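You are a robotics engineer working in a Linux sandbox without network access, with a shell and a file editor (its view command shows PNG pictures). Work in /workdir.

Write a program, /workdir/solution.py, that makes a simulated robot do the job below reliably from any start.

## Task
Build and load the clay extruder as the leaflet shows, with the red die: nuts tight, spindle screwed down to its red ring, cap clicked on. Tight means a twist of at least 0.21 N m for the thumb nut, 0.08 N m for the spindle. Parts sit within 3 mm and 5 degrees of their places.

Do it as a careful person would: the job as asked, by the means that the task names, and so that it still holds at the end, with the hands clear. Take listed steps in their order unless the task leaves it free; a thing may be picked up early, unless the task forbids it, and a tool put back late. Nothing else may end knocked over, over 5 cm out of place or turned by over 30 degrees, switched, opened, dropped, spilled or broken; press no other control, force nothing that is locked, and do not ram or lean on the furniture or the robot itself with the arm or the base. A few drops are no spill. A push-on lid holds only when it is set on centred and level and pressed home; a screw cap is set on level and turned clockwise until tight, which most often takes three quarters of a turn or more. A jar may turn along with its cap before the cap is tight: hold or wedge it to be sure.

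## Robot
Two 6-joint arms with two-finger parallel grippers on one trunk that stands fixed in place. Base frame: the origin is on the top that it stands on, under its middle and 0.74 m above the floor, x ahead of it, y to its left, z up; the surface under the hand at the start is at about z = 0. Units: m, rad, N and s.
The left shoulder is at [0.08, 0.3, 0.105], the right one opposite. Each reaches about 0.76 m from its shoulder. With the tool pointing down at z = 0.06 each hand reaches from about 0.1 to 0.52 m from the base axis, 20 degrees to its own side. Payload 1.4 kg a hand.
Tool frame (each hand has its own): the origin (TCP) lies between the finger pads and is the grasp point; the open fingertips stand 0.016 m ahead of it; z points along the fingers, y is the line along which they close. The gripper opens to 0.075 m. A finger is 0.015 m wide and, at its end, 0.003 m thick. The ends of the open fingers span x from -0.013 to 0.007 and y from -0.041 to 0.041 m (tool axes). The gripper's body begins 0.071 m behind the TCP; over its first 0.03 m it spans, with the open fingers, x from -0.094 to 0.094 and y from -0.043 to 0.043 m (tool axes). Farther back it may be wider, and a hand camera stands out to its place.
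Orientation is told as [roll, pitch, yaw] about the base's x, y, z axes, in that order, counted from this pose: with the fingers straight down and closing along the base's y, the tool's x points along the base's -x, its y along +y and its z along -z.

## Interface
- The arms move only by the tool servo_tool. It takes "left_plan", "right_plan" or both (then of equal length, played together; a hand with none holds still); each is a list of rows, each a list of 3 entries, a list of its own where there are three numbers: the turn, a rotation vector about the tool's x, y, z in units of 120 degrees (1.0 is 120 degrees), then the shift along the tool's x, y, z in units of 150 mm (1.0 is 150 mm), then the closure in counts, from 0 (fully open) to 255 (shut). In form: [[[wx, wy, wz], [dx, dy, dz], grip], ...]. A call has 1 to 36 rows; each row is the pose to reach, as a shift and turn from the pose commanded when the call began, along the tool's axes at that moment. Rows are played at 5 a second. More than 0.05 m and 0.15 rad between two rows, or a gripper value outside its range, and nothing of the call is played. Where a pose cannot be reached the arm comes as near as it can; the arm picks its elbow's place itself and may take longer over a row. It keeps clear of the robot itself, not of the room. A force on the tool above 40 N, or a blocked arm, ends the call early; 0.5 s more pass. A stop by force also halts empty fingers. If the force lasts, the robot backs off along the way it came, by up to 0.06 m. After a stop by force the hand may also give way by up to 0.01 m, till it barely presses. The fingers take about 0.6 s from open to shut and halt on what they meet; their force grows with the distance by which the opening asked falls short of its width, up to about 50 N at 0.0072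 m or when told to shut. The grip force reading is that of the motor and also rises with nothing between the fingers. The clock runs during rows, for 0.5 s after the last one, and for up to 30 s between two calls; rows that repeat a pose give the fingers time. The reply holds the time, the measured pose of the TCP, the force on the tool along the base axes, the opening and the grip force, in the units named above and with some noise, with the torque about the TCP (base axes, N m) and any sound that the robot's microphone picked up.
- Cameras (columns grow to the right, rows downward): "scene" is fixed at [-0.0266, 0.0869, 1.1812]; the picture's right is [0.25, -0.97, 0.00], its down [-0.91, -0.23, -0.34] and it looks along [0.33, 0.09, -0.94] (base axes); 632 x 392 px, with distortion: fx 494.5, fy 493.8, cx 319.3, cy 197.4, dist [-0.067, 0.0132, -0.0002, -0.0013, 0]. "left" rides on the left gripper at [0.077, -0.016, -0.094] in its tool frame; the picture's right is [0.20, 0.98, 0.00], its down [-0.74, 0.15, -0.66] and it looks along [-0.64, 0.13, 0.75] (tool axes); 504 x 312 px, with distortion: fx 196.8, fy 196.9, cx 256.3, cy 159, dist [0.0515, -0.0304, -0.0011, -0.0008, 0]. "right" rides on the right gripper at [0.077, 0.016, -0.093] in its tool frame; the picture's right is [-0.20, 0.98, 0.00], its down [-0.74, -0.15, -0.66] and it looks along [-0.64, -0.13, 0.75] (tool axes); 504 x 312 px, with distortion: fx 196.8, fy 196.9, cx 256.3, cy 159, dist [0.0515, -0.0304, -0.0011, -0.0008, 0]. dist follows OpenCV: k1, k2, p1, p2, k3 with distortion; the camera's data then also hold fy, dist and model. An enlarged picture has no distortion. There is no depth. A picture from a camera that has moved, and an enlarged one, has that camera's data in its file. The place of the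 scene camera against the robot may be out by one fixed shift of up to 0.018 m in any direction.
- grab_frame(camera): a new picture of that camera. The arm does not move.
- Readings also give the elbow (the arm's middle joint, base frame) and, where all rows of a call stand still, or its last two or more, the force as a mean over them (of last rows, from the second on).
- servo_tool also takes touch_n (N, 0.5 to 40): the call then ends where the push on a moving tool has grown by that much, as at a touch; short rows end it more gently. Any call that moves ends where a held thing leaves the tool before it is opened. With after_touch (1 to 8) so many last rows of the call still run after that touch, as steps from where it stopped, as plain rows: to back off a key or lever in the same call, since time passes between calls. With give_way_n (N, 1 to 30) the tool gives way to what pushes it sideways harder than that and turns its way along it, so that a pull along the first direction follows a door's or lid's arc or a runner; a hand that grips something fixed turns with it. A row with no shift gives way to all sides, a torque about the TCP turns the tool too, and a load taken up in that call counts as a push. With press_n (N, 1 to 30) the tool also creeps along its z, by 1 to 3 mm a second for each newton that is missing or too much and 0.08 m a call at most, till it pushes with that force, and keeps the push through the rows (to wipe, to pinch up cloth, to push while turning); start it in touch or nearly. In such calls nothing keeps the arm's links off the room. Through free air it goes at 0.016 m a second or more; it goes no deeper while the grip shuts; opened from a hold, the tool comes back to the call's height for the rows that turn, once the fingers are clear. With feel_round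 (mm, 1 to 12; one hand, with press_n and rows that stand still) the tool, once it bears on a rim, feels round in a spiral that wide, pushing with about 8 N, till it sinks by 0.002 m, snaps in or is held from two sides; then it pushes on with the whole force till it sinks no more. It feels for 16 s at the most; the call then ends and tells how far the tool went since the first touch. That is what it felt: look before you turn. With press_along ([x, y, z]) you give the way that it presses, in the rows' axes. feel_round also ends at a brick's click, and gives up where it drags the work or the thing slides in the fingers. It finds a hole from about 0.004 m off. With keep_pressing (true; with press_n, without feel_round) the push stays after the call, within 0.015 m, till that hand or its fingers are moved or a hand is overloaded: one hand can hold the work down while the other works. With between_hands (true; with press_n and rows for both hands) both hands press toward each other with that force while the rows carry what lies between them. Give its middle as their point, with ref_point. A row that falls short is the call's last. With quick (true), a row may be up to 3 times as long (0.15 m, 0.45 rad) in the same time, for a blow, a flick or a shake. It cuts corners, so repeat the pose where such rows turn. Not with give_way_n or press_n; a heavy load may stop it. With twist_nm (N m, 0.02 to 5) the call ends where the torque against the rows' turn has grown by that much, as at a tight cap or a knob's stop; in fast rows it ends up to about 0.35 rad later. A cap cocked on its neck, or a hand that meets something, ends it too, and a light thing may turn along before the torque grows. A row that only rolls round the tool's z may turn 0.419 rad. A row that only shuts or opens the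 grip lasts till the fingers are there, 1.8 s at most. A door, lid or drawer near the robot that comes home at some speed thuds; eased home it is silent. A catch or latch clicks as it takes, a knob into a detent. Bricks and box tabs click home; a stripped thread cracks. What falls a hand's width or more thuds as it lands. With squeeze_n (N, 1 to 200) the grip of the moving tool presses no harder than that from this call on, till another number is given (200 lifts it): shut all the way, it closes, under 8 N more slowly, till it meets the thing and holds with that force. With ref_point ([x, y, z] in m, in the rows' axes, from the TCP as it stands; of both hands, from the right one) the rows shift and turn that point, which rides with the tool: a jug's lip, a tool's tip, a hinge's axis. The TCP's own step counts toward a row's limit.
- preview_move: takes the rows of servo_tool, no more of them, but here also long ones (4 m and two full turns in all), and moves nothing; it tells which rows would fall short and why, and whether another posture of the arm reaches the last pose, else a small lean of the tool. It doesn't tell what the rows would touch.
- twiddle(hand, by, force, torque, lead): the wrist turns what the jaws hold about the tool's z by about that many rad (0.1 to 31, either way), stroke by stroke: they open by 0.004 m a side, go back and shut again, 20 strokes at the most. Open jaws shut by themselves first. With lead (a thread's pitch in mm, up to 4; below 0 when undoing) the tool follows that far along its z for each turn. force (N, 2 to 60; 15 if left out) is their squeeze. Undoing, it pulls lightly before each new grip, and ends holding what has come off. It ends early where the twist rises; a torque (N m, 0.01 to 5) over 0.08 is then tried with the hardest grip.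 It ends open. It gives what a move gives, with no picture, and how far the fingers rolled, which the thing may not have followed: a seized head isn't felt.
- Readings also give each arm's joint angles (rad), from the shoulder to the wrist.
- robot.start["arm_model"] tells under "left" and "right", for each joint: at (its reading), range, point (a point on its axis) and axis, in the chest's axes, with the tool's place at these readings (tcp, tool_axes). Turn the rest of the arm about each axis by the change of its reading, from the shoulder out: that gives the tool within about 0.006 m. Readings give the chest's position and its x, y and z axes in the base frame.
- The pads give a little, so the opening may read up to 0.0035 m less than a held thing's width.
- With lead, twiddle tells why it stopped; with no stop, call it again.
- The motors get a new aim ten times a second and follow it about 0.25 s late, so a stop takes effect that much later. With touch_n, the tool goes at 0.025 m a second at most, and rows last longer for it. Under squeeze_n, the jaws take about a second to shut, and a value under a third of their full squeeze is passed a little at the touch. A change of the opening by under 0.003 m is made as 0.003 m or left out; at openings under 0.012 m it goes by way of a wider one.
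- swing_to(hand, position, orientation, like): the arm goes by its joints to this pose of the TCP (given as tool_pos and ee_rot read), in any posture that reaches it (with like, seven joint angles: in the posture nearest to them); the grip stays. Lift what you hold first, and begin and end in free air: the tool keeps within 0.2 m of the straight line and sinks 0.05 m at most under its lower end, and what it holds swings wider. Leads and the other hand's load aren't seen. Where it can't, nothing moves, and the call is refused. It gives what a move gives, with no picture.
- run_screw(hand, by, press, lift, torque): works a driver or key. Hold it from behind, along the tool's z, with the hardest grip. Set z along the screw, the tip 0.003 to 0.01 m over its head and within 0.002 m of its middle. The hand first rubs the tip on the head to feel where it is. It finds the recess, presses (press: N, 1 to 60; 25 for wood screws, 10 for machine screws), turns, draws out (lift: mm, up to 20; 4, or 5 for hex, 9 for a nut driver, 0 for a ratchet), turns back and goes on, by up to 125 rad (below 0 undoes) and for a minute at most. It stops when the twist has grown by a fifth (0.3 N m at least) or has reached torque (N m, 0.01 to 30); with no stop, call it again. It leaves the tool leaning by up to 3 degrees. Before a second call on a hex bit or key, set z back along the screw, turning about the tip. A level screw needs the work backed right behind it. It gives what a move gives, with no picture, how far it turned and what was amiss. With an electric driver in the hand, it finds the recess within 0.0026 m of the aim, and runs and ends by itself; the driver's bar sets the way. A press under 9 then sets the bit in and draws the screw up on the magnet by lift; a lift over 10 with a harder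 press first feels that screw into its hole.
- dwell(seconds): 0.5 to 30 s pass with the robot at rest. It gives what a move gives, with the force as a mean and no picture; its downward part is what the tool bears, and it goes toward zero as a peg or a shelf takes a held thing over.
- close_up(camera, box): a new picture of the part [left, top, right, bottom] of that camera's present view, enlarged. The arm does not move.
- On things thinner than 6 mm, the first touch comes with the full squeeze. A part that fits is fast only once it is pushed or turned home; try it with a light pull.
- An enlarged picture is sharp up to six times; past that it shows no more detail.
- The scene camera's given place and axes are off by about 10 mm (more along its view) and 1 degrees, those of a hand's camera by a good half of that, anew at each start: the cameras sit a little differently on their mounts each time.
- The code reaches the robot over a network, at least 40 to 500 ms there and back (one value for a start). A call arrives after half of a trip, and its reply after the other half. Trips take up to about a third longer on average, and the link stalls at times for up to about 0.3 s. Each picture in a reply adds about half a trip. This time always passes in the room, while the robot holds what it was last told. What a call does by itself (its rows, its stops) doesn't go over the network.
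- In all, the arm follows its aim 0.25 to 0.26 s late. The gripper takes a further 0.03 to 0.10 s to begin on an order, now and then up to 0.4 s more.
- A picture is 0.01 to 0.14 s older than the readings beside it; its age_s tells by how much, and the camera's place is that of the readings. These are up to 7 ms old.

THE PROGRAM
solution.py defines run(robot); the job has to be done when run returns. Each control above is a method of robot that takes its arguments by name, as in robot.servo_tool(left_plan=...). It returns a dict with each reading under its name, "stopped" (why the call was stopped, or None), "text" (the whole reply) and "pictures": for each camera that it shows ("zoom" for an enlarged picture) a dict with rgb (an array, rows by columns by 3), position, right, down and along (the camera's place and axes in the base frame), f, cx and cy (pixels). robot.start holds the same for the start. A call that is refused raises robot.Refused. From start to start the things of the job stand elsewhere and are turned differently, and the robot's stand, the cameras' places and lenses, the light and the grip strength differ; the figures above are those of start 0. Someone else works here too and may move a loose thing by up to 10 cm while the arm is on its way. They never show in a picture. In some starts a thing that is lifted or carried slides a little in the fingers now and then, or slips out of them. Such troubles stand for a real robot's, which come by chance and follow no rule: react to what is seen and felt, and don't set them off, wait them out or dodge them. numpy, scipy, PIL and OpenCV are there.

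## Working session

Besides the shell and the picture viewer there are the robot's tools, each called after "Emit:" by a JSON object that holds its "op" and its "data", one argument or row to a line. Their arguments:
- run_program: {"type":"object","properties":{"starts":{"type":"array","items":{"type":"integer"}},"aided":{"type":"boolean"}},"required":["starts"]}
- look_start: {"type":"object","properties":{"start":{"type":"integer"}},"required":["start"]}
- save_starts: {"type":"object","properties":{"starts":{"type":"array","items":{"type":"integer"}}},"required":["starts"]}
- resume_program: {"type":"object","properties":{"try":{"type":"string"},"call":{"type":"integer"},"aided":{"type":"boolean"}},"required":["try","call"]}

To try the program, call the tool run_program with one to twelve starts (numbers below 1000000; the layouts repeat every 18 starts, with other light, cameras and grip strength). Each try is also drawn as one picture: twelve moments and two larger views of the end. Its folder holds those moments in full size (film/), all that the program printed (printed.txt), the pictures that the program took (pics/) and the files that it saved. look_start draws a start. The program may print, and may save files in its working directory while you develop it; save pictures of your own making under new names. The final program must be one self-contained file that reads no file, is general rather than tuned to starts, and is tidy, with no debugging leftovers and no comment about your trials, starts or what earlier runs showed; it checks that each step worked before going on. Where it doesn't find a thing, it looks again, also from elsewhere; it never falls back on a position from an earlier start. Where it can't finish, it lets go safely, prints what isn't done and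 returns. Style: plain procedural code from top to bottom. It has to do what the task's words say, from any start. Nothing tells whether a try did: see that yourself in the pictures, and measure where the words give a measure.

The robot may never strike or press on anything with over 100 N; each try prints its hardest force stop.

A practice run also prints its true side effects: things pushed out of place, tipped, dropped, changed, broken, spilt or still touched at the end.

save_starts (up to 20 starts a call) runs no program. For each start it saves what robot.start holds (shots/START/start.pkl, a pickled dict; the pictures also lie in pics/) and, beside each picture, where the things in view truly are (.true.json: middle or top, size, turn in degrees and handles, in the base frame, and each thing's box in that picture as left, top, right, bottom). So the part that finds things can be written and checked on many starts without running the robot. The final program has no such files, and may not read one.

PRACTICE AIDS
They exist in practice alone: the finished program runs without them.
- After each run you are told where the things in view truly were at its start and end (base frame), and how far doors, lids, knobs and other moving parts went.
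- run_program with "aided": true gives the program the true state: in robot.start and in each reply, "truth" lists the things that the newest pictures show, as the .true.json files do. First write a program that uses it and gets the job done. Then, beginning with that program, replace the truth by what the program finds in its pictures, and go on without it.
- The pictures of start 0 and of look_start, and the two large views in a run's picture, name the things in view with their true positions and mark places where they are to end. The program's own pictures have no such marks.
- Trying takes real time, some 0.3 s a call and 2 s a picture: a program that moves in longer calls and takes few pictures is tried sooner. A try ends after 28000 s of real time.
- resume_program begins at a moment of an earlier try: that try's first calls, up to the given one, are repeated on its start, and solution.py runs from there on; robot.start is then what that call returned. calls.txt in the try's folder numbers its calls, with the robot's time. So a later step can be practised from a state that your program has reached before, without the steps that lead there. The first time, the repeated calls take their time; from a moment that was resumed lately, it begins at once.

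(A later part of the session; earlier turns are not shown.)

```bash
cd /workdir && cat src/7_route.py src/8_calibrate.py src/9_grasp.py
```

```text
# ---------------------------------------------------------------- keeping clear of things

MAST = [rod('black', 48, 0, 40), rod('black', 28, 0, 900)]
FOOT = [rod('black', 48, -105, 45), slab('black', 38, 102, -105, -85)]
HAND_BALLS = np.array([(x, y, -91, 20) for x in (-74, -54, -34, -14) for y in (-23, 0, 23)]
                      + [(-44, 0, -125, 35), (-44, 0, -150, 35), (20, 0, -112, 11), (42, 0, -112, 11), (62, 0, -108, 11)]) / 1000


def finger_balls(gap):
    balls = []
    for z in (14.5, 8, 0, -11, -24, -37, -50, -62):
        low, high, thick = [np.interp(-z, *np.array(FINGER).T[[0, i]] * [[-1], [1]]) for i in (1, 2, 3)]
        for x in np.linspace(low + thick / 2, high - thick / 2, 4):
            balls += [(x, side * (500 * gap + thick / 2), z, thick / 2) for side in (-1, 1)]
    return np.array(balls) / 1000


def filling(solids, pose):
    """Balls (x, y, z, radius) that roughly fill a body."""
    balls = []
    for part in solids:
        radius = np.clip(part['half'].min(), .005, .012)
        axes = [np.linspace(-1, 1, int(2 * half / radius / 1.5) + 1) * max(half - radius, 0) for half in part['half']]
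        centres = np.stack(np.meshgrid(*axes), -1).reshape(-1, 3)
        if part['radius']:
            centres[:, :2] /= np.maximum(norm(centres[:, :2], axis=1) / max(part['radius'] - radius, 1e-4), 1)[:, None]
        if part['half'][2] > .001:
            balls += [(*centre, radius) for centre in apply(pose, centres + part['middle'])]
    return np.array(balls)


def tool_balls(arm, gap, held=None):
    """The hand, with the thing that it holds, as balls in the tool's frame."""
    balls = [finger_balls(gap), HAND_BALLS, [(.083, -.017 * np.sign(arm['foot'][1, 3]), -.102, .02)]]
    return np.vstack(balls + ([filling(SHAPES[held['kind']], held['pose'])] if held else []))


def distance_to(solids, pose, points):
    """Distance of points from a body, negative inside."""
    local, nearest = apply(inverse(pose), points), np.inf
    for part in solids:
        if part['half'][2] > .001:
            x, y, z = np.moveaxis(abs(local - part['middle']) - part['half'] + np.array([1, 1, 0]) * part['radius'], -1, 0)
            flat = np.hypot(np.maximum(x, 0), np.maximum(y, 0)) + np.minimum(np.maximum(x, y), 0) - part['radius']
            nearest = np.minimum(nearest, np.hypot(np.maximum(flat, 0), np.maximum(z, 0)) + np.minimum(np.maximum(flat, z), 0))
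    return nearest


def clearance(arm, joints, balls, obstacles, floor=0.):
    """For rows of joint angles, the room between the arm and the obstacles, the table at that floor, and the robot itself."""
    joints = np.atleast_2d(joints)
    reached = leeway(arm, joints) > .02
    room = np.full(len(joints), -1.)
    if not reached.any():
        return room
    upper, fore, wrist, tool = [base_of(arm) @ link for link in links(joints[reached])]

    def placed(link, local):
        return np.array(local)[:, :3] @ link[:, :3, :3].transpose(0, 2, 1) + link[:, None, :3, 3]

    hand = np.concatenate([placed(tool, balls), placed(wrist, [(0, 0, 0), (0, 0, -WRIST), (.05, 0, -WRIST)])], 1)
    points = np.concatenate([hand, placed(fore, [(x, 0, .06) for x in (.04, .09, .14, .19)])], 1)
    radii = np.r_[balls[:, 3], [.045] * 3, [.035] * 4]
    nearest = points[..., 2] - floor
    for solids, pose in obstacles:
        near = norm(points - pose[:3, 3], axis=-1) < norm(corners(solids), axis=1).max() + .12
        nearest[near] = np.minimum(nearest[near], distance_to(solids, pose, points[near]))
    itself = np.minimum(distance_to(MAST, np.eye(4), points), distance_to(FOOT, arm['foot'], points))
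    folded = norm(hand[:, :, None] - placed(upper, [(0, 0, z) for z in (.06, .12, .18)])[:, None], axis=-1).min(-1) - .038
    itself = np.min([(itself - radii).min(1), (folded - radii[:-4]).min(1), norm(fore[:, :2, 3], axis=1) - .12], 0)
    room[reached] = np.minimum((nearest - radii).min(1), 2.5 * itself)  # the robot's own place is known better
    return room


def route(arm, goal, balls, obstacles, margin):
    """Joint waypoints to the goal that keep the margin, except near ends that lie closer. None if there is no way."""
    nodes = np.array([np.clip(joints_now(arm), LOW + arm['errors']['offset'] + .025, HIGH + arm['errors']['offset'] - .025), goal])
    ends = clearance(arm, nodes, balls, obstacles) - .003
    tips = tool_at(arm, nodes)[:, :3, 3]

    def passable(a, b):
        rows = np.array(divide(a, b, .012, .06))
        away = norm(tool_at(arm, rows)[:, None, :3, 3] - tips, axis=-1)
        return (clearance(arm, rows, balls, obstacles) > np.minimum(margin, (ends + .2 * away).min(1))).all()

    lengths = np.zeros((2, 2))
    for spread in (0, .25, .4, .6):
        fresh = nodes[0] + arm['dice'].choice([0, .25, .5, .75, 1], (300, 1)) * (goal - nodes[0]) + arm['dice'].normal(0, spread, (300, 6))
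        nodes = np.vstack([nodes, fresh[clearance(arm, fresh, balls, obstacles, floor=.06) > margin + .005][:50]]) if spread else nodes
        old, lengths = lengths, norm((nodes[:, None] - nodes) * [2, 2, 2, 1, 1, .5], axis=-1) + .2
        lengths[:len(old), :len(old)][np.isinf(old)] = np.inf
        free = set()
        for _ in range(60):
            before = dijkstra(lengths, indices=1, return_predecessors=True)[1]
            path = [0]
            while path[-1] > -1 and path[-1] != 1:
                path.append(before[path[-1]])
            if path[-1] != 1:
                break
            for a, b in zip(path, path[1:]):
                if (a, b) not in free and not passable(nodes[a], nodes[b]):
                    lengths[a, b] = lengths[b, a] = np.inf
                    break
                free.add((a, b))
            else:
                return list(nodes[path[1:]])
    return None


def travel(arm, goal, margin=.03):
    """Moves through free air to these joint angles."""
    balls = tool_balls(arm, reading(arm, 'finger_gap'), arm['held'])
    for share in (1, .5):
        path = route(arm, goal, balls, bodies(arm['things']), margin * share)
        if path:
            aims = [motors(arm)] + list(motors_for(arm, np.array(path)))
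            stopped = follow(arm, [row for a, b in zip(aims, aims[1:]) for row in divide(a, b)])
            if stopped:
                raise Setback(f'the arm was stopped on its way ({stopped})')
            return
    raise Setback('there is no clear way for the arm')


def leaned(arm, tool, point=(0, 0, 0)):
    """The tool's pose, leaned forward about one of its points no more than the wrist needs."""
    pivot = apply(tool, point)
    options = shift(*pivot) @ spin(1, -np.arange(0, 1.2, .01)) @ shift(*-pivot) @ tool
    return options[np.argmax(leeway(arm, joints_for(arm, options)) > .03)]


def plumb(arm, tool, start, end):
    """Moves the hand straight up or down, from one height above this pose to another."""
    heights = np.linspace(start, end, int(abs(end - start) / .012) + 2)[1:]
    return follow(arm, aims_for(arm, [leaned(arm, shift(z=z) @ tool) for z in heights]))


def rise(arm, height):
    return plumb(arm, tool_now(arm), 0, height)


def parked(arm, swing=1.9):
    """The arm swung to its own side with the hand high; it is drawn in when it points at the table."""
    shoulder = 0 if swing > 1.5 else -.45
    return np.array([swing * np.sign(arm['foot'][1, 3]), shoulder, 1 - shoulder, 1.3, 0, 0])
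# ---------------------------------------------------------------- calibrating the arm on the stand

TYPICAL, SPREAD = [np.concatenate([entry[i] for entry in ERRORS.values()]).astype(float) for i in (0, 1)]
STAND_MIDDLE = np.array([0, 0, .06])
STAND_MARKS = np.array([(x, y, z, 1) for y in (-POST, POST) for x, z in ((-.05, 0), (.05, 0), (0, .05), (0, .17))])


def with_errors(arm, vector):
    cuts = np.cumsum([len(value) for value, _ in ERRORS.values()])[:-1]
    return dict(arm, errors=dict(zip(ERRORS, np.split(vector, cuts))))


def stand_seen(arm, first, angles, ways):
    """Where the hand camera has the stand, first taken to be at that pose, for rows of motor angles."""
    x, y, yaw = arm['errors']['stand']
    return inverse(tool_at(arm, true_joints(arm, angles, ways)) @ mount_of(arm)) @ first @ shift(x, y) @ spin(2, yaw)


def differences(poses, others):
    return np.concatenate([(poses - others)[..., :3, :] @ np.append(STAND_MIDDLE, 1), rotvec(poses @ inverse(others))], -1)


def next_viewpoint(arm, first, estimate, doubt, margin):
    """Of many clear poses that show the stand, the joint angles that tell most about the errors."""
    dice, count = arm['dice'], 4000
    towards = np.arctan2(*(stand_of(arm)[:2, 3] - arm['foot'][:2, 3])[::-1])
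    cameras = (shift(*apply(stand_of(arm), [0, 0, .08])) @ spin(2, towards + dice.uniform(-1.4, 1.4, count))
               @ spin(1, np.pi / 2 + dice.uniform(.2, 1.2, count)) @ spin(2, -np.pi / 2 + dice.uniform(-1, 1, count)))
    cameras[:, :3, 3] -= cameras[:, :3, 2] * dice.uniform(.2, .38, (count, 1))
    cameras = cameras @ spin(0, dice.uniform(-.5, -.2, count)) @ spin(1, dice.uniform(-.4, .4, count))
    marks = inverse(cameras) @ stand_of(arm) @ STAND_MARKS.T
    above_fingers = (abs(marks[:, :2] / marks[:, 2:3] + [[0], [.42]]) < [[1.1], [.33]]).all(1)
    cameras = cameras[above_fingers.mean(1) > .6]
    options = joints_for(arm, cameras @ inverse(mount_of(arm)))
    options = options[leeway(arm, options) > .12][:250]
    options = options[clearance(arm, options, tool_balls(arm, .075), bodies(arm['things']), floor=.06) > margin]
    if not len(options):
        raise Setback('there is no clear view of the stand')
    angles = motors_for(arm, options)
    seen = np.array([stand_seen(with_errors(arm, estimate + change), first, angles, 0) for change in np.eye(len(estimate) + 1, len(estimate), -1) * 1e-5])
    slopes = differences(seen[1:], seen[0]).transpose(1, 2, 0) / 1e-5 / np.array([.001] * 3 + [.003] * 3)[:, None]
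    gain = np.linalg.slogdet(np.eye(6) + slopes @ doubt @ slopes.transpose(0, 2, 1))[1]
    best = np.argmax(gain - .5 * norm(options - joints_now(arm), axis=1))
    return options[best], np.sqrt(np.diag(slopes[best] @ doubt @ slopes[best].T)[:3].max()) / 1000


def sight_stand(arm, doubt):
    """The stand as the hand camera shows it now, or None."""
    guess, shape = stand_of(arm), SHAPES['stand']
    view = look(arm, arm['hand'], apply(guess, corners(shape)), doubt + .01)
    if view is None:
        return None
    others, pivot = in_view(arm, arm['hand'], arm['stand']), apply(guess, STAND_MIDDLE)
    along = (pivot - view['pose'][:3, 3]) / norm(pivot - view['pose'][:3, 3])
    fits = []
    for depth in np.array([0, -.4, .4, -.8, .8]) * doubt:
        found = fit(view, shape, shift(*along * depth) @ guess, [doubt] * 3 + [2 * doubt] * 3, others[-1:], doubt)
        found = fit(view, shape, found['pose'], [.02] * 3 + [.06] * 3, others[-1:], .003)
        fits.append(fit(view, shape, found['pose'], [.02] * 3 + [.06] * 3, others, pivot=apply(found['pose'], STAND_MIDDLE)))
        if fits[-1]['score'] > .75:
            break
    best = max(fits, key=lambda found: found['score'])
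    if best['score'] < .62 or best['count'] < 80:
        return None
    whiten = np.linalg.cholesky(inverse(inverse(best['weight']) + np.diag(np.square([.0004] * 3 + [.0015] * 3)))).T
    return dict(angles=motors(arm), way=arm['way'], camera=view['pose'], pose=best['pose'], whiten=whiten)


def stand_of(arm):
    return arm['stand']['pose']


def calibrate(arm, wanted=14):
    """Estimates the arm's errors and the stand's pose from views of the stand; the scene's things move along with it."""
    first, estimate, doubt, sights = stand_of(arm), TYPICAL, np.diag(SPREAD ** 2), []

    def misfit(vector):
        batch = {key: np.array([sight[key] for sight in sights]) for key in sights[0]}
        expected = batch['camera'] @ stand_seen(with_errors(arm, vector), first, batch['angles'], batch['way'])
        miss = (batch['whiten'] @ differences(expected, batch['pose'])[..., None])[..., 0]
        return np.r_[(miss / (1 + (miss ** 2).sum(1, keepdims=True) / 20) ** .25).ravel(), (vector - TYPICAL) / SPREAD]

    for _ in range(2 * wanted):
        margin = .07 if len(sights) < 2 else .04
        joints, unsure = next_viewpoint(arm, first, estimate, doubt, margin)
        travel(arm, joints, margin)
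        call(arm, 'dwell', seconds=.5)
        sight = sight_stand(arm, min(2 * unsure + .005, .07))
        if sight:
            sights.append(sight)
            solved = least_squares(misfit, estimate, x_scale=SPREAD, max_nfev=30)
            estimate, doubt = solved.x, inverse(solved.jac.T @ solved.jac)
            arm['errors'] = with_errors(arm, estimate)['errors']
            x, y, yaw = arm['errors']['stand']
            correction = first @ shift(x, y) @ spin(2, yaw) @ inverse(stand_of(arm))
            arm['scene'], arm['bare'] = correction @ arm['scene'], apply(correction, arm['bare'])
            for thing in arm['things']:
                thing['pose'] = correction @ thing['pose']
        if len(sights) == wanted:
            return
    if len(sights) < wanted / 2:
        raise Setback('the hand camera does not show the stand well')
# ---------------------------------------------------------------- choosing how to hold a part

# width between the fingers, height of the contact and of the fingertips (mm); squeeze (N); leans that suit the seat (degrees)
GRIPS = dict(die=(45, 12.8, 9.3, 45, (-14, -12, -10)), barrel=(57, 80, 75, 45, range(4, 33, 4)),
             slug=(42, 24, 18, 4, range(0, 37, 4)), piston=(22, 27, 21, 30, range(0, 37, 4)),
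             crosshead=(32, 7, 1.5, 45, range(-28, 29, 4)), nut=(30, 11, 4, 40, range(27, 40, 4)),
             spindle=(28, 65, 54, 45, range(44, 61, 4)),
             handle=(28, 9, 2.5, 40, range(24, 41, 4)), cap=(22, 10, 4, 40, range(24, 41, 4)))
ALL_ROUND, BOTH_WAYS = np.radians(np.arange(-180, 180, 15)), np.array([0, np.pi])
# The directions in which the fingers may close on a part, on the table and at its seat, where they are not free.
TABLE_YAWS = dict(die=BOTH_WAYS, crosshead=BOTH_WAYS, handle=BOTH_WAYS, spindle=BOTH_WAYS)
SEAT_YAWS = dict(die=BOTH_WAYS, barrel=BOTH_WAYS, crosshead=BOTH_WAYS, handle=np.radians([-46, 46]))
# How far above its seat a part is still free, and how far above it the straight way down begins.
FREE = dict(die=(.007, .11), barrel=(.009, .03), slug=(.019, .034), piston=(.022, .034), crosshead=(.009, .012),
            nut=(.011, .022), spindle=(.008, .019), handle=(.032, .04), cap=(.012, .02))
ROOM = .012


def grip_pose(kind, yaw, lean):
    """The tool's pose on a part, in the part's frame, for one yaw or an array of them."""
    _, contact, tip = np.array(GRIPS[kind][:3]) / 1000
    ahead = .006 if kind in LYING else .016 - (contact - tip - .006 * abs(np.sin(lean))) / np.cos(lean)
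    return shift(z=contact) @ spin(2, yaw) @ spin(1, -lean) @ DOWNWARD @ shift(z=-ahead)


def open_gap(kind):
    """The gap for going down over a part; at the die the fingertips are to land on the flange."""
    return GRIPS[kind][0] / 1000 + (.007 if kind == 'die' else .016)


def hover_back(kind):
    """How far back along its axis the tool stands to look at a part before it takes it."""
    return .026 + (height_of(kind) - GRIPS[kind][2] / 1000 if kind not in LYING else .026)


def ease(arm, paths, gap, obstacles):
    """For paths of tool poses, how much room they leave in the worst place, up to ROOM; joint limits count too."""
    joints = joints_for(arm, paths)
    score = np.minimum(leeway(arm, joints).min(1) * .1 - .003, ROOM)
    reached = score > 0
    if reached.any():
        room = clearance(arm, joints[reached].reshape(-1, 6), tool_balls(arm, gap), obstacles, floor=-.008)
        score[reached] = np.minimum(score[reached], room.reshape(reached.sum(), -1).min(1))
    return score


def pick_ease(arm, kind, tools, obstacles):
    """The ease of taking a part with the tool at each of these poses."""
    paths = np.stack([tools @ shift(z=-hover_back(kind)), tools @ shift(z=-hover_back(kind) / 2), tools, shift(z=.02) @ tools], 1)
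    return ease(arm, paths, open_gap(kind), obstacles) - .001 * abs(np.nan_to_num(joints_for(arm, tools)[:, 4:])).sum(1)


def best_pick(arm, thing, lean):
    """The easiest yaw at which to take a thing with this lean, after its ease."""
    yaws = TABLE_YAWS.get(thing['kind'], ALL_ROUND)
    score = pick_ease(arm, thing['kind'], thing['pose'] @ grip_pose(thing['kind'], yaws, lean), bodies(arm['things'], thing))
    return score.max(), yaws[score.argmax()]


def best_seat(arm, thing, seat, lean):
    """The easiest yaw at which to bring a thing to its seat with this lean, after its ease."""
    kind, obstacles = thing['kind'], bodies(arm['things'], thing)
    yaws = SEAT_YAWS.get(kind, ALL_ROUND)
    tools = seat @ grip_pose(kind, yaws, lean)
    paths = np.stack([shift(z=FREE[kind][0]) @ tools, shift(z=.004) @ tools], 1)
    score = ease(arm, paths, GRIPS[kind][0] / 1000 - .006, obstacles) - .002 * abs(np.nan_to_num(joints_for(arm, tools)[:, 4:])).sum(1)
    return score.max(), yaws[score.argmax()]


def choose_grip(arm, thing, seat):
    """The lean and yaw for taking a thing, and the yaw at its seat, that suit both places best. None if none does."""
    choices, leans = [], np.radians(GRIPS[thing['kind']][4])
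    seats = [best_seat(arm, thing, seat, lean) for lean in leans]
    for lean, (giving, seat_yaw) in zip(leans, seats):
        taking, yaw = best_pick(arm, thing, lean)
        if taking > .002 and giving >= min(0, max(seats)[0]):
            choices.append((min(taking, giving) + .3 * max(taking, giving) - .004 * abs(lean), lean, yaw, seat_yaw))
    return max(choices)[1:] if choices else None


def free_spots(arm, kind, but=None):
    """Poses on bare table, clear of the other things, at which a part may be laid down."""
    reach = norm(arm['bare'][:, :2] - arm['foot'][:2, 3], axis=1)
    spots, lying = arm['bare'][(reach > .15) & (reach < .46)], LYING.get(kind, np.eye(4))
    room = np.min([distance_to(solids, pose, spots + [0, 0, .003]) for solids, pose in bodies(arm['things'], but)], 0)
    room -= norm(apply(lying, corners(SHAPES[kind]))[:, :2], axis=1).max()
    spots = spots[room > min(.03, np.sort(room)[-10:].min() - 1e-6)]
    return np.array([shift(*spot) @ spin(2, yaw) @ lying for spot in arm['dice'].permutation(spots)[:40] for yaw in ALL_ROUND[::2]])


def choose_detour(arm, thing, seat):
    """The lean and yaw for taking a thing, and a pose to lay it down at from which it can go to its seat."""
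    kind, obstacles = thing['kind'], bodies(arm['things'], thing)
    leans = np.radians(np.arange(-36, 37, 6))
    leans = np.r_[np.radians(82) + leans, -np.radians(82) - leans] if kind in LYING else leans
    picks = sorted(((*best_pick(arm, thing, lean), lean) for lean in leans), reverse=True)
    seats = sorted(((best_seat(arm, thing, seat, lean)[0], lean) for lean in np.radians(GRIPS[kind][4])), reverse=True)
    spots = free_spots(arm, kind, thing)
    retaking = np.max([np.minimum(giving + .004, pick_ease(arm, kind, spots @ grip_pose(kind, yaw, lean), obstacles))
                       for giving, lean in seats[:6:2] for yaw in BOTH_WAYS], 0)
    choices = []
    for taking, yaw, lean in picks[:4]:
        score = np.minimum(retaking, pick_ease(arm, kind, spots @ grip_pose(kind, yaw, lean), obstacles))
        choices.append((min(taking, score.max()) + .3 * max(taking, score.max()), taking, lean, yaw, score.argmax()))
    score, taking, lean, yaw, spot = max(choices)
    if taking < -.001:
        raise Setback(f'the {kind} lies where the fingers cannot take it')
    return lean, yaw, spots[spot]
```

```bash
cd /workdir && cat src/A_handle.py src/B_screw.py
```

```text
# ---------------------------------------------------------------- taking a part from the table

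def loose(arm, kind=None):
    return [thing for thing in arm['things'] if not thing.get('seated') and thing['kind'] not in ('stand', 'leaflet')
            and kind in (None, thing['kind'])]


def forget(arm, thing):
    arm['things'] = [other for other in arm['things'] if other is not thing]


def point_camera(arm, point, backs):
    """Points the open hand, and so its camera, at a point from one of these distances. Returns whether it could."""
    tools = np.array([shift(*point) @ spin(2, yaw) @ spin(1, -lean) @ DOWNWARD @ shift(z=-back) for yaw in ALL_ROUND
                      for lean in np.radians(np.arange(-24, 55, 6)) for back in backs])
    joints = joints_for(arm, tools)
    room = clearance(arm, joints, tool_balls(arm, .075), bodies(arm['things']), floor=.07)
    cost = np.nan_to_num(abs(joints[:, 4:]).sum(1)) + 5 * norm(tools[:, :3, 3] - point, axis=1)
    best = np.argmax(np.minimum(room, .035) + np.minimum(leeway(arm, joints), .1) * .2 - .005 * cost)
    if room[best] > .01:
        travel(arm, joints[best])
        set_gap(arm, .075)
    return room[best] > .01


def overlook(arm, point):
    """Looks at a place on the table from well above everything, and checks what lies round it."""
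    if point_camera(arm, np.r_[point[:2], .03], (.12, .16, .2)):
        for thing in loose(arm):
            if norm((middle_of(thing) - point)[:2]) < .16:
                check(arm, thing, .012)
        scan(arm, arm['hand'])


def check(arm, thing, doubt, give=0.):
    """Measures a loose thing anew, and forgets it if it is plainly not there. Returns whether it was seen."""
    pose, quality = measure(arm, arm['hand'], thing['kind'], thing['pose'], doubt, thing)
    if quality > SEEN:
        thing['pose'] = on_table(arm, arm['hand'], thing['kind'], pose, give)
    elif quality <= SEEN:
        forget(arm, thing)
    return quality > SEEN


def search(arm, kind):
    """A loose part of this kind: from the list, else by the scene camera, else by the hand camera."""
    if not loose(arm, kind):
        scan(arm, arm['hand'])
    for swing in (1.9, 0):
        if not loose(arm, kind):
            travel(arm, parked(arm, swing))
            scan(arm, 'scene')
    for reach, angles in ((.4, (0, .6, -.6, 1.2, -1.2)), (.2, (-1, 0, 1)), (.58, (.9, .45, 0, -.45, -.9))):
        for angle in angles:
            if not loose(arm, kind):
                overlook(arm, arm['foot'][:3, 3] * [1, 1, 0] + reach * np.array([np.cos(angle), np.sin(angle), 0]))
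    if not loose(arm, kind):
        raise Setback(f'the {kind} is not to be found')
    return loose(arm, kind)[0]


def is_holding(arm, kind):
    return -.006 < reading(arm, 'finger_gap') - GRIPS[kind][0] / 1000 < .003


def measure_held(arm):
    """Measures how the part sits between the fingers."""
    held, tool = arm['held'], tool_now(arm)
    if not is_holding(arm, held['kind']):
        raise Setback(f'the {held["kind"]} is no longer between the fingers')
    shape, guess = SHAPES[held['kind']], tool @ held['pose']
    view = look(arm, arm['hand'], apply(guess, corners(shape)), .008)
    axes = np.kron(np.eye(2), tool[:3, :3])
    spread = axes @ np.diag(np.square([.003, .001, .003, .015, .012 if held['kind'] in LYING else .08, .015])) @ axes.T
    others, pivot = in_view(arm, arm['hand']), apply(guess, [0, 0, GRIPS[held['kind']][1] / 1000])
    found = fit(view, shape, guess, spread, others, search=.006, pivot=pivot)
    found = fit(view, shape, found['pose'], spread, others, pivot=pivot)
    if found['score'] > .45:
        held['pose'] = inverse(tool) @ found['pose']
    return found


def grasp(arm, thing, lean, yaw):
    """Goes over a thing, looks again and takes it. Returns False if it is not where it was."""
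    kind, grip = thing['kind'], grip_pose(thing['kind'], yaw, lean)
    expected = thing['pose']
    travel(arm, joints_for(arm, expected @ grip @ shift(z=-hover_back(kind))))
    set_gap(arm, open_gap(kind))
    if not check(arm, thing, .008, .004) or norm((thing['pose'] - expected)[:3, 3]) > .008:
        return False
    if kind not in TABLE_YAWS:
        thing['pose'] = shift(*thing['pose'][:3, 3]) @ spin(2, heading(expected))
    elif abs(wrapped(heading(thing['pose']) - heading(expected))) > .2:
        return False
    goal = thing['pose'] @ grip
    glide(arm, goal @ shift(z=-hover_back(kind) + .02))
    settle(arm, goal @ shift(z=-hover_back(kind) + .02), .002)
    glide(arm, goal)
    settle(arm, goal, .001)
    set_gap(arm, 0, squeeze_n=GRIPS[kind][3])
    if not is_holding(arm, kind):
        let_go(arm, open_gap(kind), hover_back(kind))
        return False
    forget(arm, thing)
    arm['held'] = dict(kind=kind, pose=inverse(tool_now(arm)) @ goal @ inverse(grip_pose(kind, 0, lean)))
    glide(arm, shift(z=.025) @ tool_now(arm))
    measure_held(arm)
    return True


def let_go(arm, gap, back):
    """Opens the fingers and draws them back along the tool's axis."""
    arm['held'] = None
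    set_gap(arm, gap)
    glide(arm, tool_now(arm) @ shift(z=-back))


def lay_down(arm, goal):
    """Lays the held part on the table, with the tool at this pose."""
    kind = arm['held']['kind']
    goal = shift(z=-apply(goal @ arm['held']['pose'], corners(SHAPES[kind]))[:, 2].min()) @ goal
    travel(arm, joints_for(arm, shift(z=.025) @ goal))
    glide(arm, shift(z=.004) @ goal)
    glide(arm, shift(z=-.001) @ goal)
    pose = tool_now(arm) @ arm['held']['pose']
    if kind in LYING:
        pose = shift(*apply(pose, [0, 0, .0505])[:2]) @ spin(2, np.arctan2(pose[1, 2], pose[0, 2])) @ LYING[kind]
    let_go(arm, open_gap(kind), hover_back(kind))
    arm['things'].insert(0, dict(kind=kind, pose=pose))
    check(arm, arm['things'][0], .008)


def put_aside(arm):
    """Lays the held part on a free spot of the table."""
    kind, spots = arm['held']['kind'], free_spots(arm, arm['held']['kind'])
    tools = np.vstack([spots @ spin(2, yaw) @ inverse(arm['held']['pose']) for yaw in BOTH_WAYS])
    lay_down(arm, tools[pick_ease(arm, kind, tools, bodies(arm['things'])).argmax()])


def take(arm, kind, seat):
    """Takes a part of this kind so that it can go to the seat. Returns the yaw that it is to have there."""
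    for _ in range(8):
        overlook(arm, middle_of(search(arm, kind)))
        if not loose(arm, kind):
            continue
        thing = loose(arm, kind)[0]
        choice = choose_grip(arm, thing, seat)
        if choice:
            if grasp(arm, thing, *choice[:2]):
                return choice[2]
        else:
            lean, yaw, spot = choose_detour(arm, thing, seat)
            if grasp(arm, thing, lean, yaw):
                lay_down(arm, spot @ grip_pose(kind, yaw, lean))
    raise Setback(f'the {kind} could not be taken')


# ---------------------------------------------------------------- setting a part in its place

# Where a part is tried round its measured place: along the camera's line of sight, where the measure is weakest, and across it.
NUDGES = sorted(((along, across) for along in np.arange(-3, 4) * .0015 for across in np.arange(-2, 3) * .0012),
                key=lambda nudge: np.hypot(nudge[0] / 2.2, nudge[1]))[:19]


def seen_shift(arm, guide, point):
    """By how much the hand camera sees a seated thing away from its listed place, at this point."""
    shape = SHAPES[guide['kind']]
    view = look(arm, arm['hand'], [point], .085 if guide['kind'] in ('stand', 'crosshead') else .045) or look(arm, arm['hand'])
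    others = in_view(arm, arm['hand'], guide)
    if arm['held']:
        others.append((SHAPES[arm['held']['kind']], tool_now(arm) @ arm['held']['pose']))
    found = fit(view, shape, guide['pose'], [.002, .002, .001, .003, .003, .005], others, search=.004, pivot=point)
    return (found['change'][:3] if found['score'] > .5 else np.zeros(3)), found


def bring(arm, seat, guide):
    """Carries the held part over its seat and measures both. Returns the tool's pose for the part to be seated."""
    kind = arm['held']['kind']
    travel(arm, joints_for(arm, leaned(arm, shift(z=FREE[kind][1]) @ seat @ inverse(arm['held']['pose']))))
    measure_held(arm)
    plumb(arm, seat @ inverse(arm['held']['pose']), FREE[kind][1], FREE[kind][0] + .004)
    measure_held(arm)
    return shift(*seen_shift(arm, guide, seat[:3, 3])[0]) @ seat @ inverse(arm['held']['pose'])


def lower(arm, goal, free):
    """Lowers the held part from where it is free to the goal; where it catches, it is lifted and tried beside."""
    sight = (goal @ arm['held']['pose'] - goal @ mount_of(arm))[:3, 3]
    for nudge in NUDGES:
        x, y = spin(2, np.arctan2(sight[1], sight[0]))[:2, :2] @ nudge
        above = shift(x, y, free) @ goal
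        glide(arm, above)
        settle(arm, above)
        for height in np.linspace(free, -.002, int(free / .009) + 2)[1:]:
            glide(arm, shift(x, y, height) @ goal, .004)
            if tool_now(arm)[2, 3] > goal[2, 3] + max(height + .0035, .002):
                glide(arm, shift(x, y, height - .002) @ goal)
                if tool_now(arm)[2, 3] > goal[2, 3] + max(height + .0035, .002):
                    break
        else:
            return
    raise Setback(f'the {arm["held"]["kind"]} does not go in')


def leave(arm):
    """Lets go of the held part where it is and lifts the fingers clear of it."""
    kind, arm['held'] = arm['held']['kind'], None
    clear = height_of(kind) - GRIPS[kind][2] / 1000 + .008
    set_gap(arm, reading(arm, 'finger_gap') + .006)
    rise(arm, clear)
    if FREE[kind][1] > clear + .03:
        set_gap(arm, .03)
        rise(arm, FREE[kind][1] - clear)


def inspect(arm, kind, seat):
    """Measures a part that should be at this seat. Returns its pose and the share of its outline that fits."""
    shape, others = SHAPES[kind], in_view(arm, arm['hand'])
    view = look(arm, arm['hand'], apply(seat, corners(shape)), .02) or look(arm, arm['hand'])
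    spread = [.001, .001, .006, .05, .05, .03 if kind in SYMMETRY else .001]
    fits = [fit(view, shape, shift(z=z) @ seat, spread, others) for z in (0, .006, .012, -.006)]
    return max(fits, key=lambda found: found['score'])
# ---------------------------------------------------------------- screwing

THREADS = dict(nut=(.00125, .35, 60), spindle=(.00175, .2, 45))  # pitch (m), the twist that ends a stroke (N m), squeeze (N)


def stroke_yaws(arm, axis, grip):
    """The widest clear run of yaws through which the hand can turn the held part on this axis, clockwise."""
    yaws = np.radians(np.arange(120, -121, -4))
    tools = axis @ spin(2, yaws) @ grip
    gap = GRIPS[arm['held']['kind']][0] / 1000 + .012
    clear = ease(arm, np.stack([shift(z=z) @ tools for z in (.01, -.012)], 1), gap, bodies(arm['things'])) > 0
    run = max(np.split(np.arange(len(yaws)), np.flatnonzero(~clear)), key=len)
    if len(run) < 12:
        raise Setback('there is no room to turn the hand')
    return yaws[run[clear[run]]]


def stroke(arm, axis, yaws):
    """Turns the held part down its thread. Returns the angle turned and why the stroke ended early, if it did."""
    pitch, twist, _ = THREADS[arm['held']['kind']]
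    tools = np.array([shift(z=pitch * (yaw - yaws[0]) / 2 / np.pi) @ axis @ spin(2, yaw) for yaw in yaws]) @ inverse(arm['held']['pose'])
    stopped = follow(arm, aims_for(arm, tools), push=1, twist_nm=twist)
    return yaws[0] - heading(tool_now(arm) @ arm['held']['pose']), stopped


def regrip(arm, axis, yaw):
    """Opens the fingers, turns the hand about the axis to this yaw and grips again."""
    held, arm['held'] = arm['held'], None
    kind, grip = held['kind'], inverse(held['pose'])
    set_gap(arm, GRIPS[kind][0] / 1000 + .012)
    follow(arm, aims_for(arm, axis @ spin(2, np.linspace(heading(tool_now(arm) @ held['pose']), yaw, 16)) @ grip))
    settle(arm, axis @ spin(2, yaw) @ grip, .0015)
    set_gap(arm, 0, squeeze_n=THREADS[kind][2])
    arm['held'] = held
    if not is_holding(arm, kind):
        raise Setback(f'the {kind} is not on its thread')


def screw_down(arm, axis, yaws, depth):
    """Screws the held part down from the axis by about this depth, until strokes in a row end early by their twist or by slipping."""
    kind, end, stops = arm['held']['kind'], axis[2, 3] - depth, 0
    lead = THREADS[kind][0] / 2 / np.pi
    for _ in range(int(1.6 * depth / lead / np.ptp(yaws)) + 4):
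        turned, stopped = stroke(arm, axis, yaws)
        axis = shift(z=max(-lead * turned, end - axis[2, 3])) @ axis
        stops = stops + 1 + ('torque' in stopped) if stopped else 0
        if stops >= 4:
            return
        regrip(arm, axis, yaws[0])
    raise Setback(f'the {kind} does not get tight')
```

```bash
cd /workdir && cat src/C_job.py; cat dev/harness.py dev/log.py dev/t1.py tools/show.sh tools/build.py
```

```text
# ---------------------------------------------------------------- the job

def get_ready(robot):
    """Swings both arms out of the scene camera's way, finds the things and returns the arm nearest to the stand."""
    arms = [new_arm(robot, hand) for hand in ('left', 'right')]
    survey = dict(arms[0])
    for arm in arms:
        rise(arm, .18)
    for swing in (1.9, 1.2, 0):
        for arm in arms:
            follow(arm, divide(motors(arm), parked(arm, swing)))
        scan(survey, 'scene')
        if not set(missing(survey)) - {'bag', 'block', 'green die', 'yellow die'}:
            break
    stands = [thing for thing in survey['things'] if thing['kind'] == 'stand']
    if not stands:
        raise Setback('the stand is not to be seen')
    stands[0]['pose'] = shift(*stands[0]['pose'][:3, 3]) @ spin(2, wrapped(heading(stands[0]['pose']), np.pi))
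    arms.sort(key=lambda arm: norm(arm['foot'][:2, 3] - stands[0]['pose'][:2, 3]))
    follow(arms[1], divide(motors(arms[1]), parked(arms[1])))
    arms[0].update(things=survey['things'], bare=survey['bare'], stand=stands[0])
    return arms[0]


def seated(arm, kind):
    return [thing for thing in arm['things'] if thing.get('seated') and thing['kind'] == kind]


def list_seated(arm, kind, seat):
    arm['things'].append(dict(kind=kind, pose=seat, seated=True))


def confirm(arm, kind, seat, tolerance=.005):
    """Checks by sight that a part is at its seat, if need be from a second place, and lists it there."""
    for _ in range(2):
        found = inspect(arm, kind, seat)
        if found['score'] > .55 and abs(found['pose'][2, 3] - seat[2, 3]) < tolerance and found['pose'][2, 2] > np.cos(.09):
            return list_seated(arm, kind, seat)
        list_seated(arm, kind, shift(z=.005) @ seat)
        try:
            point_camera(arm, apply(seat, [0, 0, height_of(kind)]), (.06, .09, .13))
        finally:
            arm['things'].pop()
    raise Setback(f'the {kind} is not seen at its seat')


def insert(arm, kind, height, guide):
    """Takes a part and lowers it along the stand's middle to this height. Returns its seat and the tool's pose there."""
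    seat = stand_of(arm) @ shift(z=height)
    seat = seat @ spin(2, take(arm, kind, seat))
    goal = bring(arm, seat, guide)
    lower(arm, goal, FREE[kind][0])
    return seat, goal


def seat_die(arm):
    seat, _ = insert(arm, 'die', .052, arm['stand'])
    leave(arm)
    confirm(arm, 'die', seat)


def seat_barrel(arm):
    seat, _ = insert(arm, 'barrel', .062, arm['stand'])
    leave(arm)
    confirm(arm, 'barrel', seat)


def bore_lightness(arm):
    """How light the barrel's mouth looks against its rim."""
    rings = [apply(stand_of(arm), [(r * np.cos(a), r * np.sin(a), .147) for a in ALL_ROUND]) for r in (.019, .026)]
    view = look(arm, arm['hand'], rings[1], .01) or look(arm, arm['hand'])
    bore, rim = np.median(sample(view['smooth'], pixels(view, np.array(rings))).mean(-1), 1)
    return bore / rim


def load_slug(arm):
    insert(arm, 'slug', .131, arm['stand'])
    leave(arm)
    if bore_lightness(arm) > .8:
        raise Setback('the slug has not gone down the barrel')
    list_seated(arm, 'slug', stand_of(arm) @ shift(z=.068 + .03 * len(seated(arm, 'slug'))))


def seat_piston(arm):
    seat, _ = insert(arm, 'piston', .128, arm['stand'])
    leave(arm)
    if bore_lightness(arm) < .8:
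        raise Setback('the piston is not level with the mouth of the barrel')
    list_seated(arm, 'piston', seat)


def seat_crosshead(arm):
    """The wrist cannot hold it level that high, so it is started on the studs with a lean and slides down when let go."""
    stand = stand_of(arm)
    yaw = take(arm, 'crosshead', stand @ shift(z=.19) @ spin(1, -.22) @ spin(2, np.pi / 2))
    held = arm['held']['pose']
    tool = leaned(arm, stand @ shift(z=.199) @ spin(2, np.pi / 2 + yaw) @ inverse(held), held[:3, 3])
    lower(arm, bring(arm, shift(z=-FREE['crosshead'][0]) @ tool @ held, arm['stand']), FREE['crosshead'][0])
    leave(arm)
    confirm(arm, 'crosshead', stand @ shift(z=.167) @ spin(2, np.pi / 2), .008)


def screw_in(arm, kind, seat, depth):
    """Takes a part, sets it on its thread by this depth above its seat and screws it tight."""
    axis = shift(*seat[:3, 3] + [0, 0, depth + .001])
    take(arm, kind, axis)
    yaws = stroke_yaws(arm, axis, inverse(arm['held']['pose']))
    goal = bring(arm, axis @ spin(2, yaws[0]), seated(arm, 'crosshead')[0])
    lower(arm, goal, FREE[kind][0])
    axis[2, 3] = (goal @ arm['held']['pose'])[2, 3] - .001
    screw_down(arm, axis, yaws, depth)


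def fasten_nut(arm):
    seat = stand_of(arm) @ shift(0, -POST if seated(arm, 'nut') else POST, .181)
    screw_in(arm, 'nut', seat, .007)
    leave(arm)
    confirm(arm, 'nut', seat, .004)


def ring_height(arm):
    """How far above the crosshead the spindle's red ring ends."""
    crosshead = seated(arm, 'crosshead')[0]
    top = apply(crosshead['pose'], [0, 0, .014])
    top = top + seen_shift(arm, crosshead, top)[0]
    view = look(arm, arm['hand'], [top], .025) or look(arm, arm['hand'])
    facing, heights = (view['pose'][:3, 3] - top) * [1, 1, 0], np.arange(-.004, .022, .00025)
    tints = sample(view['tint'], pixels(view, top + .006 * facing / norm(facing) + heights[:, None] * [0, 0, 1])[None])[0]
    return heights[tints[:, 0] > TINTS['red'][0] / 2].max(initial=-np.inf)


def fasten_spindle(arm):
    seat = stand_of(arm) @ shift(z=.1655)
    screw_in(arm, 'spindle', seat, .011)
    if not -.002 < ring_height(arm) < .006:
        raise Setback('the red ring of the spindle is not at the crosshead')
    leave(arm)
    list_seated(arm, 'spindle', seat)


def seat_handle(arm):
    seat, _ = insert(arm, 'handle', .2385, seated(arm, 'crosshead')[0])
    leave(arm)
    confirm(arm, 'handle', seat)


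def square_handle(arm):
    """Turns the handle in line with the crosshead: the open fingertips push its wings until both touch."""
    handle, square = seated(arm, 'handle')[0], stand_of(arm) @ shift(z=.2385) @ spin(2, np.pi / 2)
    fingertips = spin(1, -.63) @ DOWNWARD @ shift(.006, 0, -.016)
    back, near, touch = [stand_of(arm) @ shift(x, 0, .2435) @ fingertips for x in (-.06, -.02, -.0045)]
    travel(arm, joints_for(arm, back))
    set_gap(arm, .055)
    settle(arm, back, .0015)
    glide(arm, near, .004)
    glide(arm, touch, .002)
    settle(arm, touch, tries=2)
    glide(arm, near)
    glide(arm, shift(z=.02) @ back)
    forget(arm, handle)
    found = inspect(arm, 'handle', square)
    list_seated(arm, 'handle', square)
    if found['score'] < .5 or abs(wrapped(heading(found['pose']) - heading(square), np.pi)) > .07:
        raise Setback('the handle is not in line with the crosshead')


def click_cap(arm):
    seat, goal = insert(arm, 'cap', .258, seated(arm, 'crosshead')[0])
    arm['heard'] = ''
    for push in (8, 13, 18, 24, 30, 34):
        follow(arm, aims_for(arm, [goal]), push=push)
        if 'snap' in arm['heard'] or 'click' in arm['heard']:
            break
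    else:
        follow(arm, aims_for(arm, [goal]), push=-5)
        if tool_now(arm)[2, 3] > goal[2, 3] + .005:
            raise Setback('the cap does not click on')
    glide(arm, goal)
    leave(arm)
    confirm(arm, 'cap', shift(z=-.001) @ seat)


def recover(arm):
    """Frees the hand after a setback, and looks where a part that it has lost may have fallen."""
    held = arm['held']
    if held and is_holding(arm, held['kind']):
        if norm((tool_now(arm) - stand_of(arm))[:2, 3]) < .08:
            rise(arm, FREE[held['kind']][1])
        put_aside(arm)
    elif held:
        arm['held'] = None
        call(arm, 'dwell', seconds=2)
        overlook(arm, tool_now(arm)[:3, 3])


def attempt(arm, step, tries=5):
    for number in range(tries):
        try:
            if number:
                recover(arm)
            return step(arm)
        except Setback as setback:
            print(f'Setback: {setback}.')
    raise Setback('a step has failed again and again')


STEPS = (('the calibration', calibrate), ('the red die', seat_die), ('the barrel', seat_barrel),
         ('the first slug', load_slug), ('the second slug', load_slug), ('the piston', seat_piston),
         ('the crosshead', seat_crosshead), ('the first nut', fasten_nut), ('the second nut', fasten_nut),
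         ('the spindle', fasten_spindle), ('the handle', seat_handle), ('the turn of the handle', square_handle),
         ('the cap', click_cap))


def stand_back(arm):
    recover(arm)
    travel(arm, parked(arm, 1.2))


def run(robot):
    arm, undone = None, [name for name, _ in STEPS]
    try:
        arm = get_ready(robot)
        for name, step in STEPS:
            attempt(arm, step)
            undone.remove(name)
    except Setback as setback:
        print(f'Stopping: {setback}.')
    try:
        if arm:
            attempt(arm, stand_back, 2)
    except Setback:
        set_gap(arm, .075)
    print('Not done: ' + ', '.join(undone) + '.' if undone else 'The extruder is built and loaded.')
import pickle,time,os,traceback
np.set_printoptions(precision=1,suppress=True,linewidth=200)
def save(arm,name):
    call(arm,'dwell',seconds=.5)
    pickle.dump({k:v for k,v in arm.items() if k!='robot'},open(f'state_{name}.pkl','wb'));print('== saved',name,'t',arm['reply']['time'])
def load(robot,path):
    arm=pickle.load(open('/workdir/runs/'+path,'rb'));arm.update(robot=robot,reply=robot.start);arm.setdefault('stiction',STICTION);return arm
def mm(T): return (T[:3,3]*1e3).round(1)
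def off(T,G): return np.r_[(T-G)[:3,3]*1e3,np.degrees(rotvec(T@inverse(G)))].round(1)
ARMS=[]
_new_arm=new_arm
def new_arm(*a):
    ARMS.append(_new_arm(*a));return ARMS[-1]
_load=load
def load(*a):
    ARMS.append(_load(*a));return ARMS[-1]
def guarded(f):
    def run(robot):
        try: f(robot)
        except Exception:
            print(''.join(traceback.format_exc().splitlines(True)[-9:]))
            for arm in ARMS:
                if 'stand' in arm: pickle.dump({k:v for k,v in arm.items() if k!='robot'},open('state_crash.pkl','wb'))
    return run
import builtins
def print(*a,**k):
    with open('log.txt','a') as f: builtins.print(*a,**k,file=f)
def _wrap(name,after):
    old=globals()[name]
    def new(*a,**k):
        t=a[0]['reply']['time'];r=old(*a,**k);after(r,t,*a,**k);return r
    globals()[name]=new
def _truth(arm,kind,cam=None):
    names=dict(die='strap die',barrel='extruder barrel',slug='clay slug',handle='wing handle',nut='thumb nut',cap='lock cap')
    return [(t['centre'],t['yaw'],t['tilt']) for t in LAST.get('truth',[]) if t['name']==names.get(kind,kind)]
LAST={};FITS=[]
_look=look
def look(arm,camera,*a,**k):
    r=arm['robot'];old=r.close_up
    class P:
        def close_up(s,**k):
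            z=old(**k);LAST.clear();LAST.update(z);return z
    v=_look(dict(arm,robot=P()),camera,*a,**k);LAST['view']=v;return v
def _pic(f,tag):
    v=LAST['view'];im=np.ascontiguousarray(v['smooth'].astype(np.uint8))
    if 'points' in f:
        for p,g in zip(pixels(v,apply(f['pose'],f['points'])),f['good']): cv2.circle(im,tuple(int(round(x)) for x in p),1,(0,255,0) if g else (255,0,255),-1)
    cv2.imwrite('fit_%03d_%s.png'%(len(FITS),tag),im[:,:,::-1]);FITS.append(1)
def _mh(f,t,arm):
    h=arm['held'];P=h['pose'];c=apply(P,[0,0,GRIPS[h['kind']][1]/1000])*1e3
    print('  held %.0f'%t,h['kind'],'gap %.1f'%(reading(arm,'finger_gap')*1e3),'fit %.2f/%d'%(f['score'],f['count']),c,'lean %.1f side %.1f'%(np.degrees(np.arctan2(-P[0,2],-P[2,2])),np.degrees(P[1,2])),_truth(arm,h['kind'])[:1] or '');_pic(f,h['kind'])
_wrap('measure_held',_mh)
def _ss(r,t,arm,guide,point): print('  guide',guide['kind'],r[0]*1e3,'%.2f/%d'%(r[1]['score'],r[1]['count']));_pic(r[1],'guide')
_wrap('seen_shift',_ss)
_wrap('grasp',lambda r,t,arm,th,lean,yaw:print('  grasp %.0f'%t,th['kind'],r,'lean %.0f'%np.degrees(lean),mm(th['pose']),'gap %.1f'%(reading(arm,'finger_gap')*1e3)))
_wrap('lay_down',lambda r,t,arm,g:print('  laid',mm(g)))
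_wrap('check',lambda r,t,arm,th,*d:r or print('  not seen',th['kind'],'kept' if any(x is th for x in arm['things']) else 'FORGOTTEN'))
_lower=lower
def lower(arm,goal,free):
    global glide
    old=glide;out=[]
    def glide(a,g,*p,**k):
        out.append('%s'%off(tool_now(a),goal)[:3]);r=old(a,g,*p,**k);out.append('>%.0f'%((g-goal)[2,3]*1e3)+(' '+r if r else ''));return r
    try: return _lower(arm,goal,free)
    finally: glide=old;print('  lower',' '.join(out[2:40]),off(tool_now(arm),goal),reading(arm,'wrist_force'))
def _in(f,t,arm,kind,seat): print('  inspect',kind,off(f['pose'],seat),'%.2f/%d'%(f['score'],f['count']),_truth(arm,kind));_pic(f,'in_'+kind)
_wrap('inspect',_in)
_wrap('bore_lightness',lambda r,t,arm:print('  bore %.2f'%r))
_wrap('stroke',lambda r,t,arm,axis,yaws:print('%.0f%s'%(np.degrees(r[0]),'' if not r[1] else '!' if 'torque' in r[1] else '~' if 'left the' in r[1] else r[1]),end=' '))
_wrap('ring_height',lambda r,t,arm:print('  ring %.1f'%(r*1e3),_truth(arm,'spindle')))
_call=call
def call(arm,control,**k):
    r=_call(arm,control,**k)
    if r.get('heard'): print('  HEARD',r['heard'],r['time'])
    if r.get('stopped') and 'twist_nm' not in k: print('  STOP',r['stopped'][:70],r['time'])
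    return r
_follow=follow
def follow(arm,path,*a,**k):
    q0=motors(arm);t=arm['reply']['time'];r=_follow(arm,path,*a,**k)
    with open('moves.pkl','ab') as f: pickle.dump(dict(q0=q0,path=np.array(path),q1=motors(arm),aim=arm['aim'],held=arm['held'] and arm['held']['kind'],hand=arm['hand'],t=t,t1=arm['reply']['time'],k=k,r=r),f)
    return r
_attempt=attempt
def attempt(arm,step,*a):
    def logged(arm):
        try: return step(arm)
        except Setback:
            print('  at',' < '.join(f.name for f in traceback.extract_tb(sys.exc_info()[2])[:0:-1] if f.name!='new'),'t',arm['reply']['time']);raise
    print('#',step.__name__,arm['reply']['time']);_attempt(arm,logged,*a)
    N.append(1);pickle.dump({k:v for k,v in arm.items() if k!='robot'},open('state_%02d.pkl'%len(N),'wb'))
N=[]
import sys
run=guarded(run)
#!/bin/bash
# usage: show.sh N  -> condensed logs of the last batch
cd /workdir; n=$(ls -d runs/* | tail -1 | cut -c6-8)
for d in runs/${1:-$n}_*; do echo "=== $d $(tail -1 $d/calls.txt)"; grep -v "^  held\|^  guide\|^  lower\|kept$\|^  bore\|~~~\|^  inspect.* 0\.[789]./\|^  inspect.* 1\.00/\|grasp.*True" $d/log.txt | sed -E 's/(([0-9]+) )(\2 ){3,}/\2.. /g' | cut -c1-${2:-200} | awk '/^#/{printf "%s ",$0;n=1;next}{if(n)print "";n=0;print}'; done
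"""python3 tools/build.py [devfile ...] -> solution.py (and lib.py without the dev part)"""
import sys,glob
parts=[open(f).read().strip('\n') for f in sorted(glob.glob('/workdir/src/[0-9A-Z]_*.py'))]
text='\n\n\n'.join(parts)+'\n'
open('/workdir/lib.py','w').write(text)
if sys.argv[1:]!=['lib']: open('/workdir/solution.py','w').write(text+''.join('\n\n'+open(f).read() for f in sys.argv[1:]))
```

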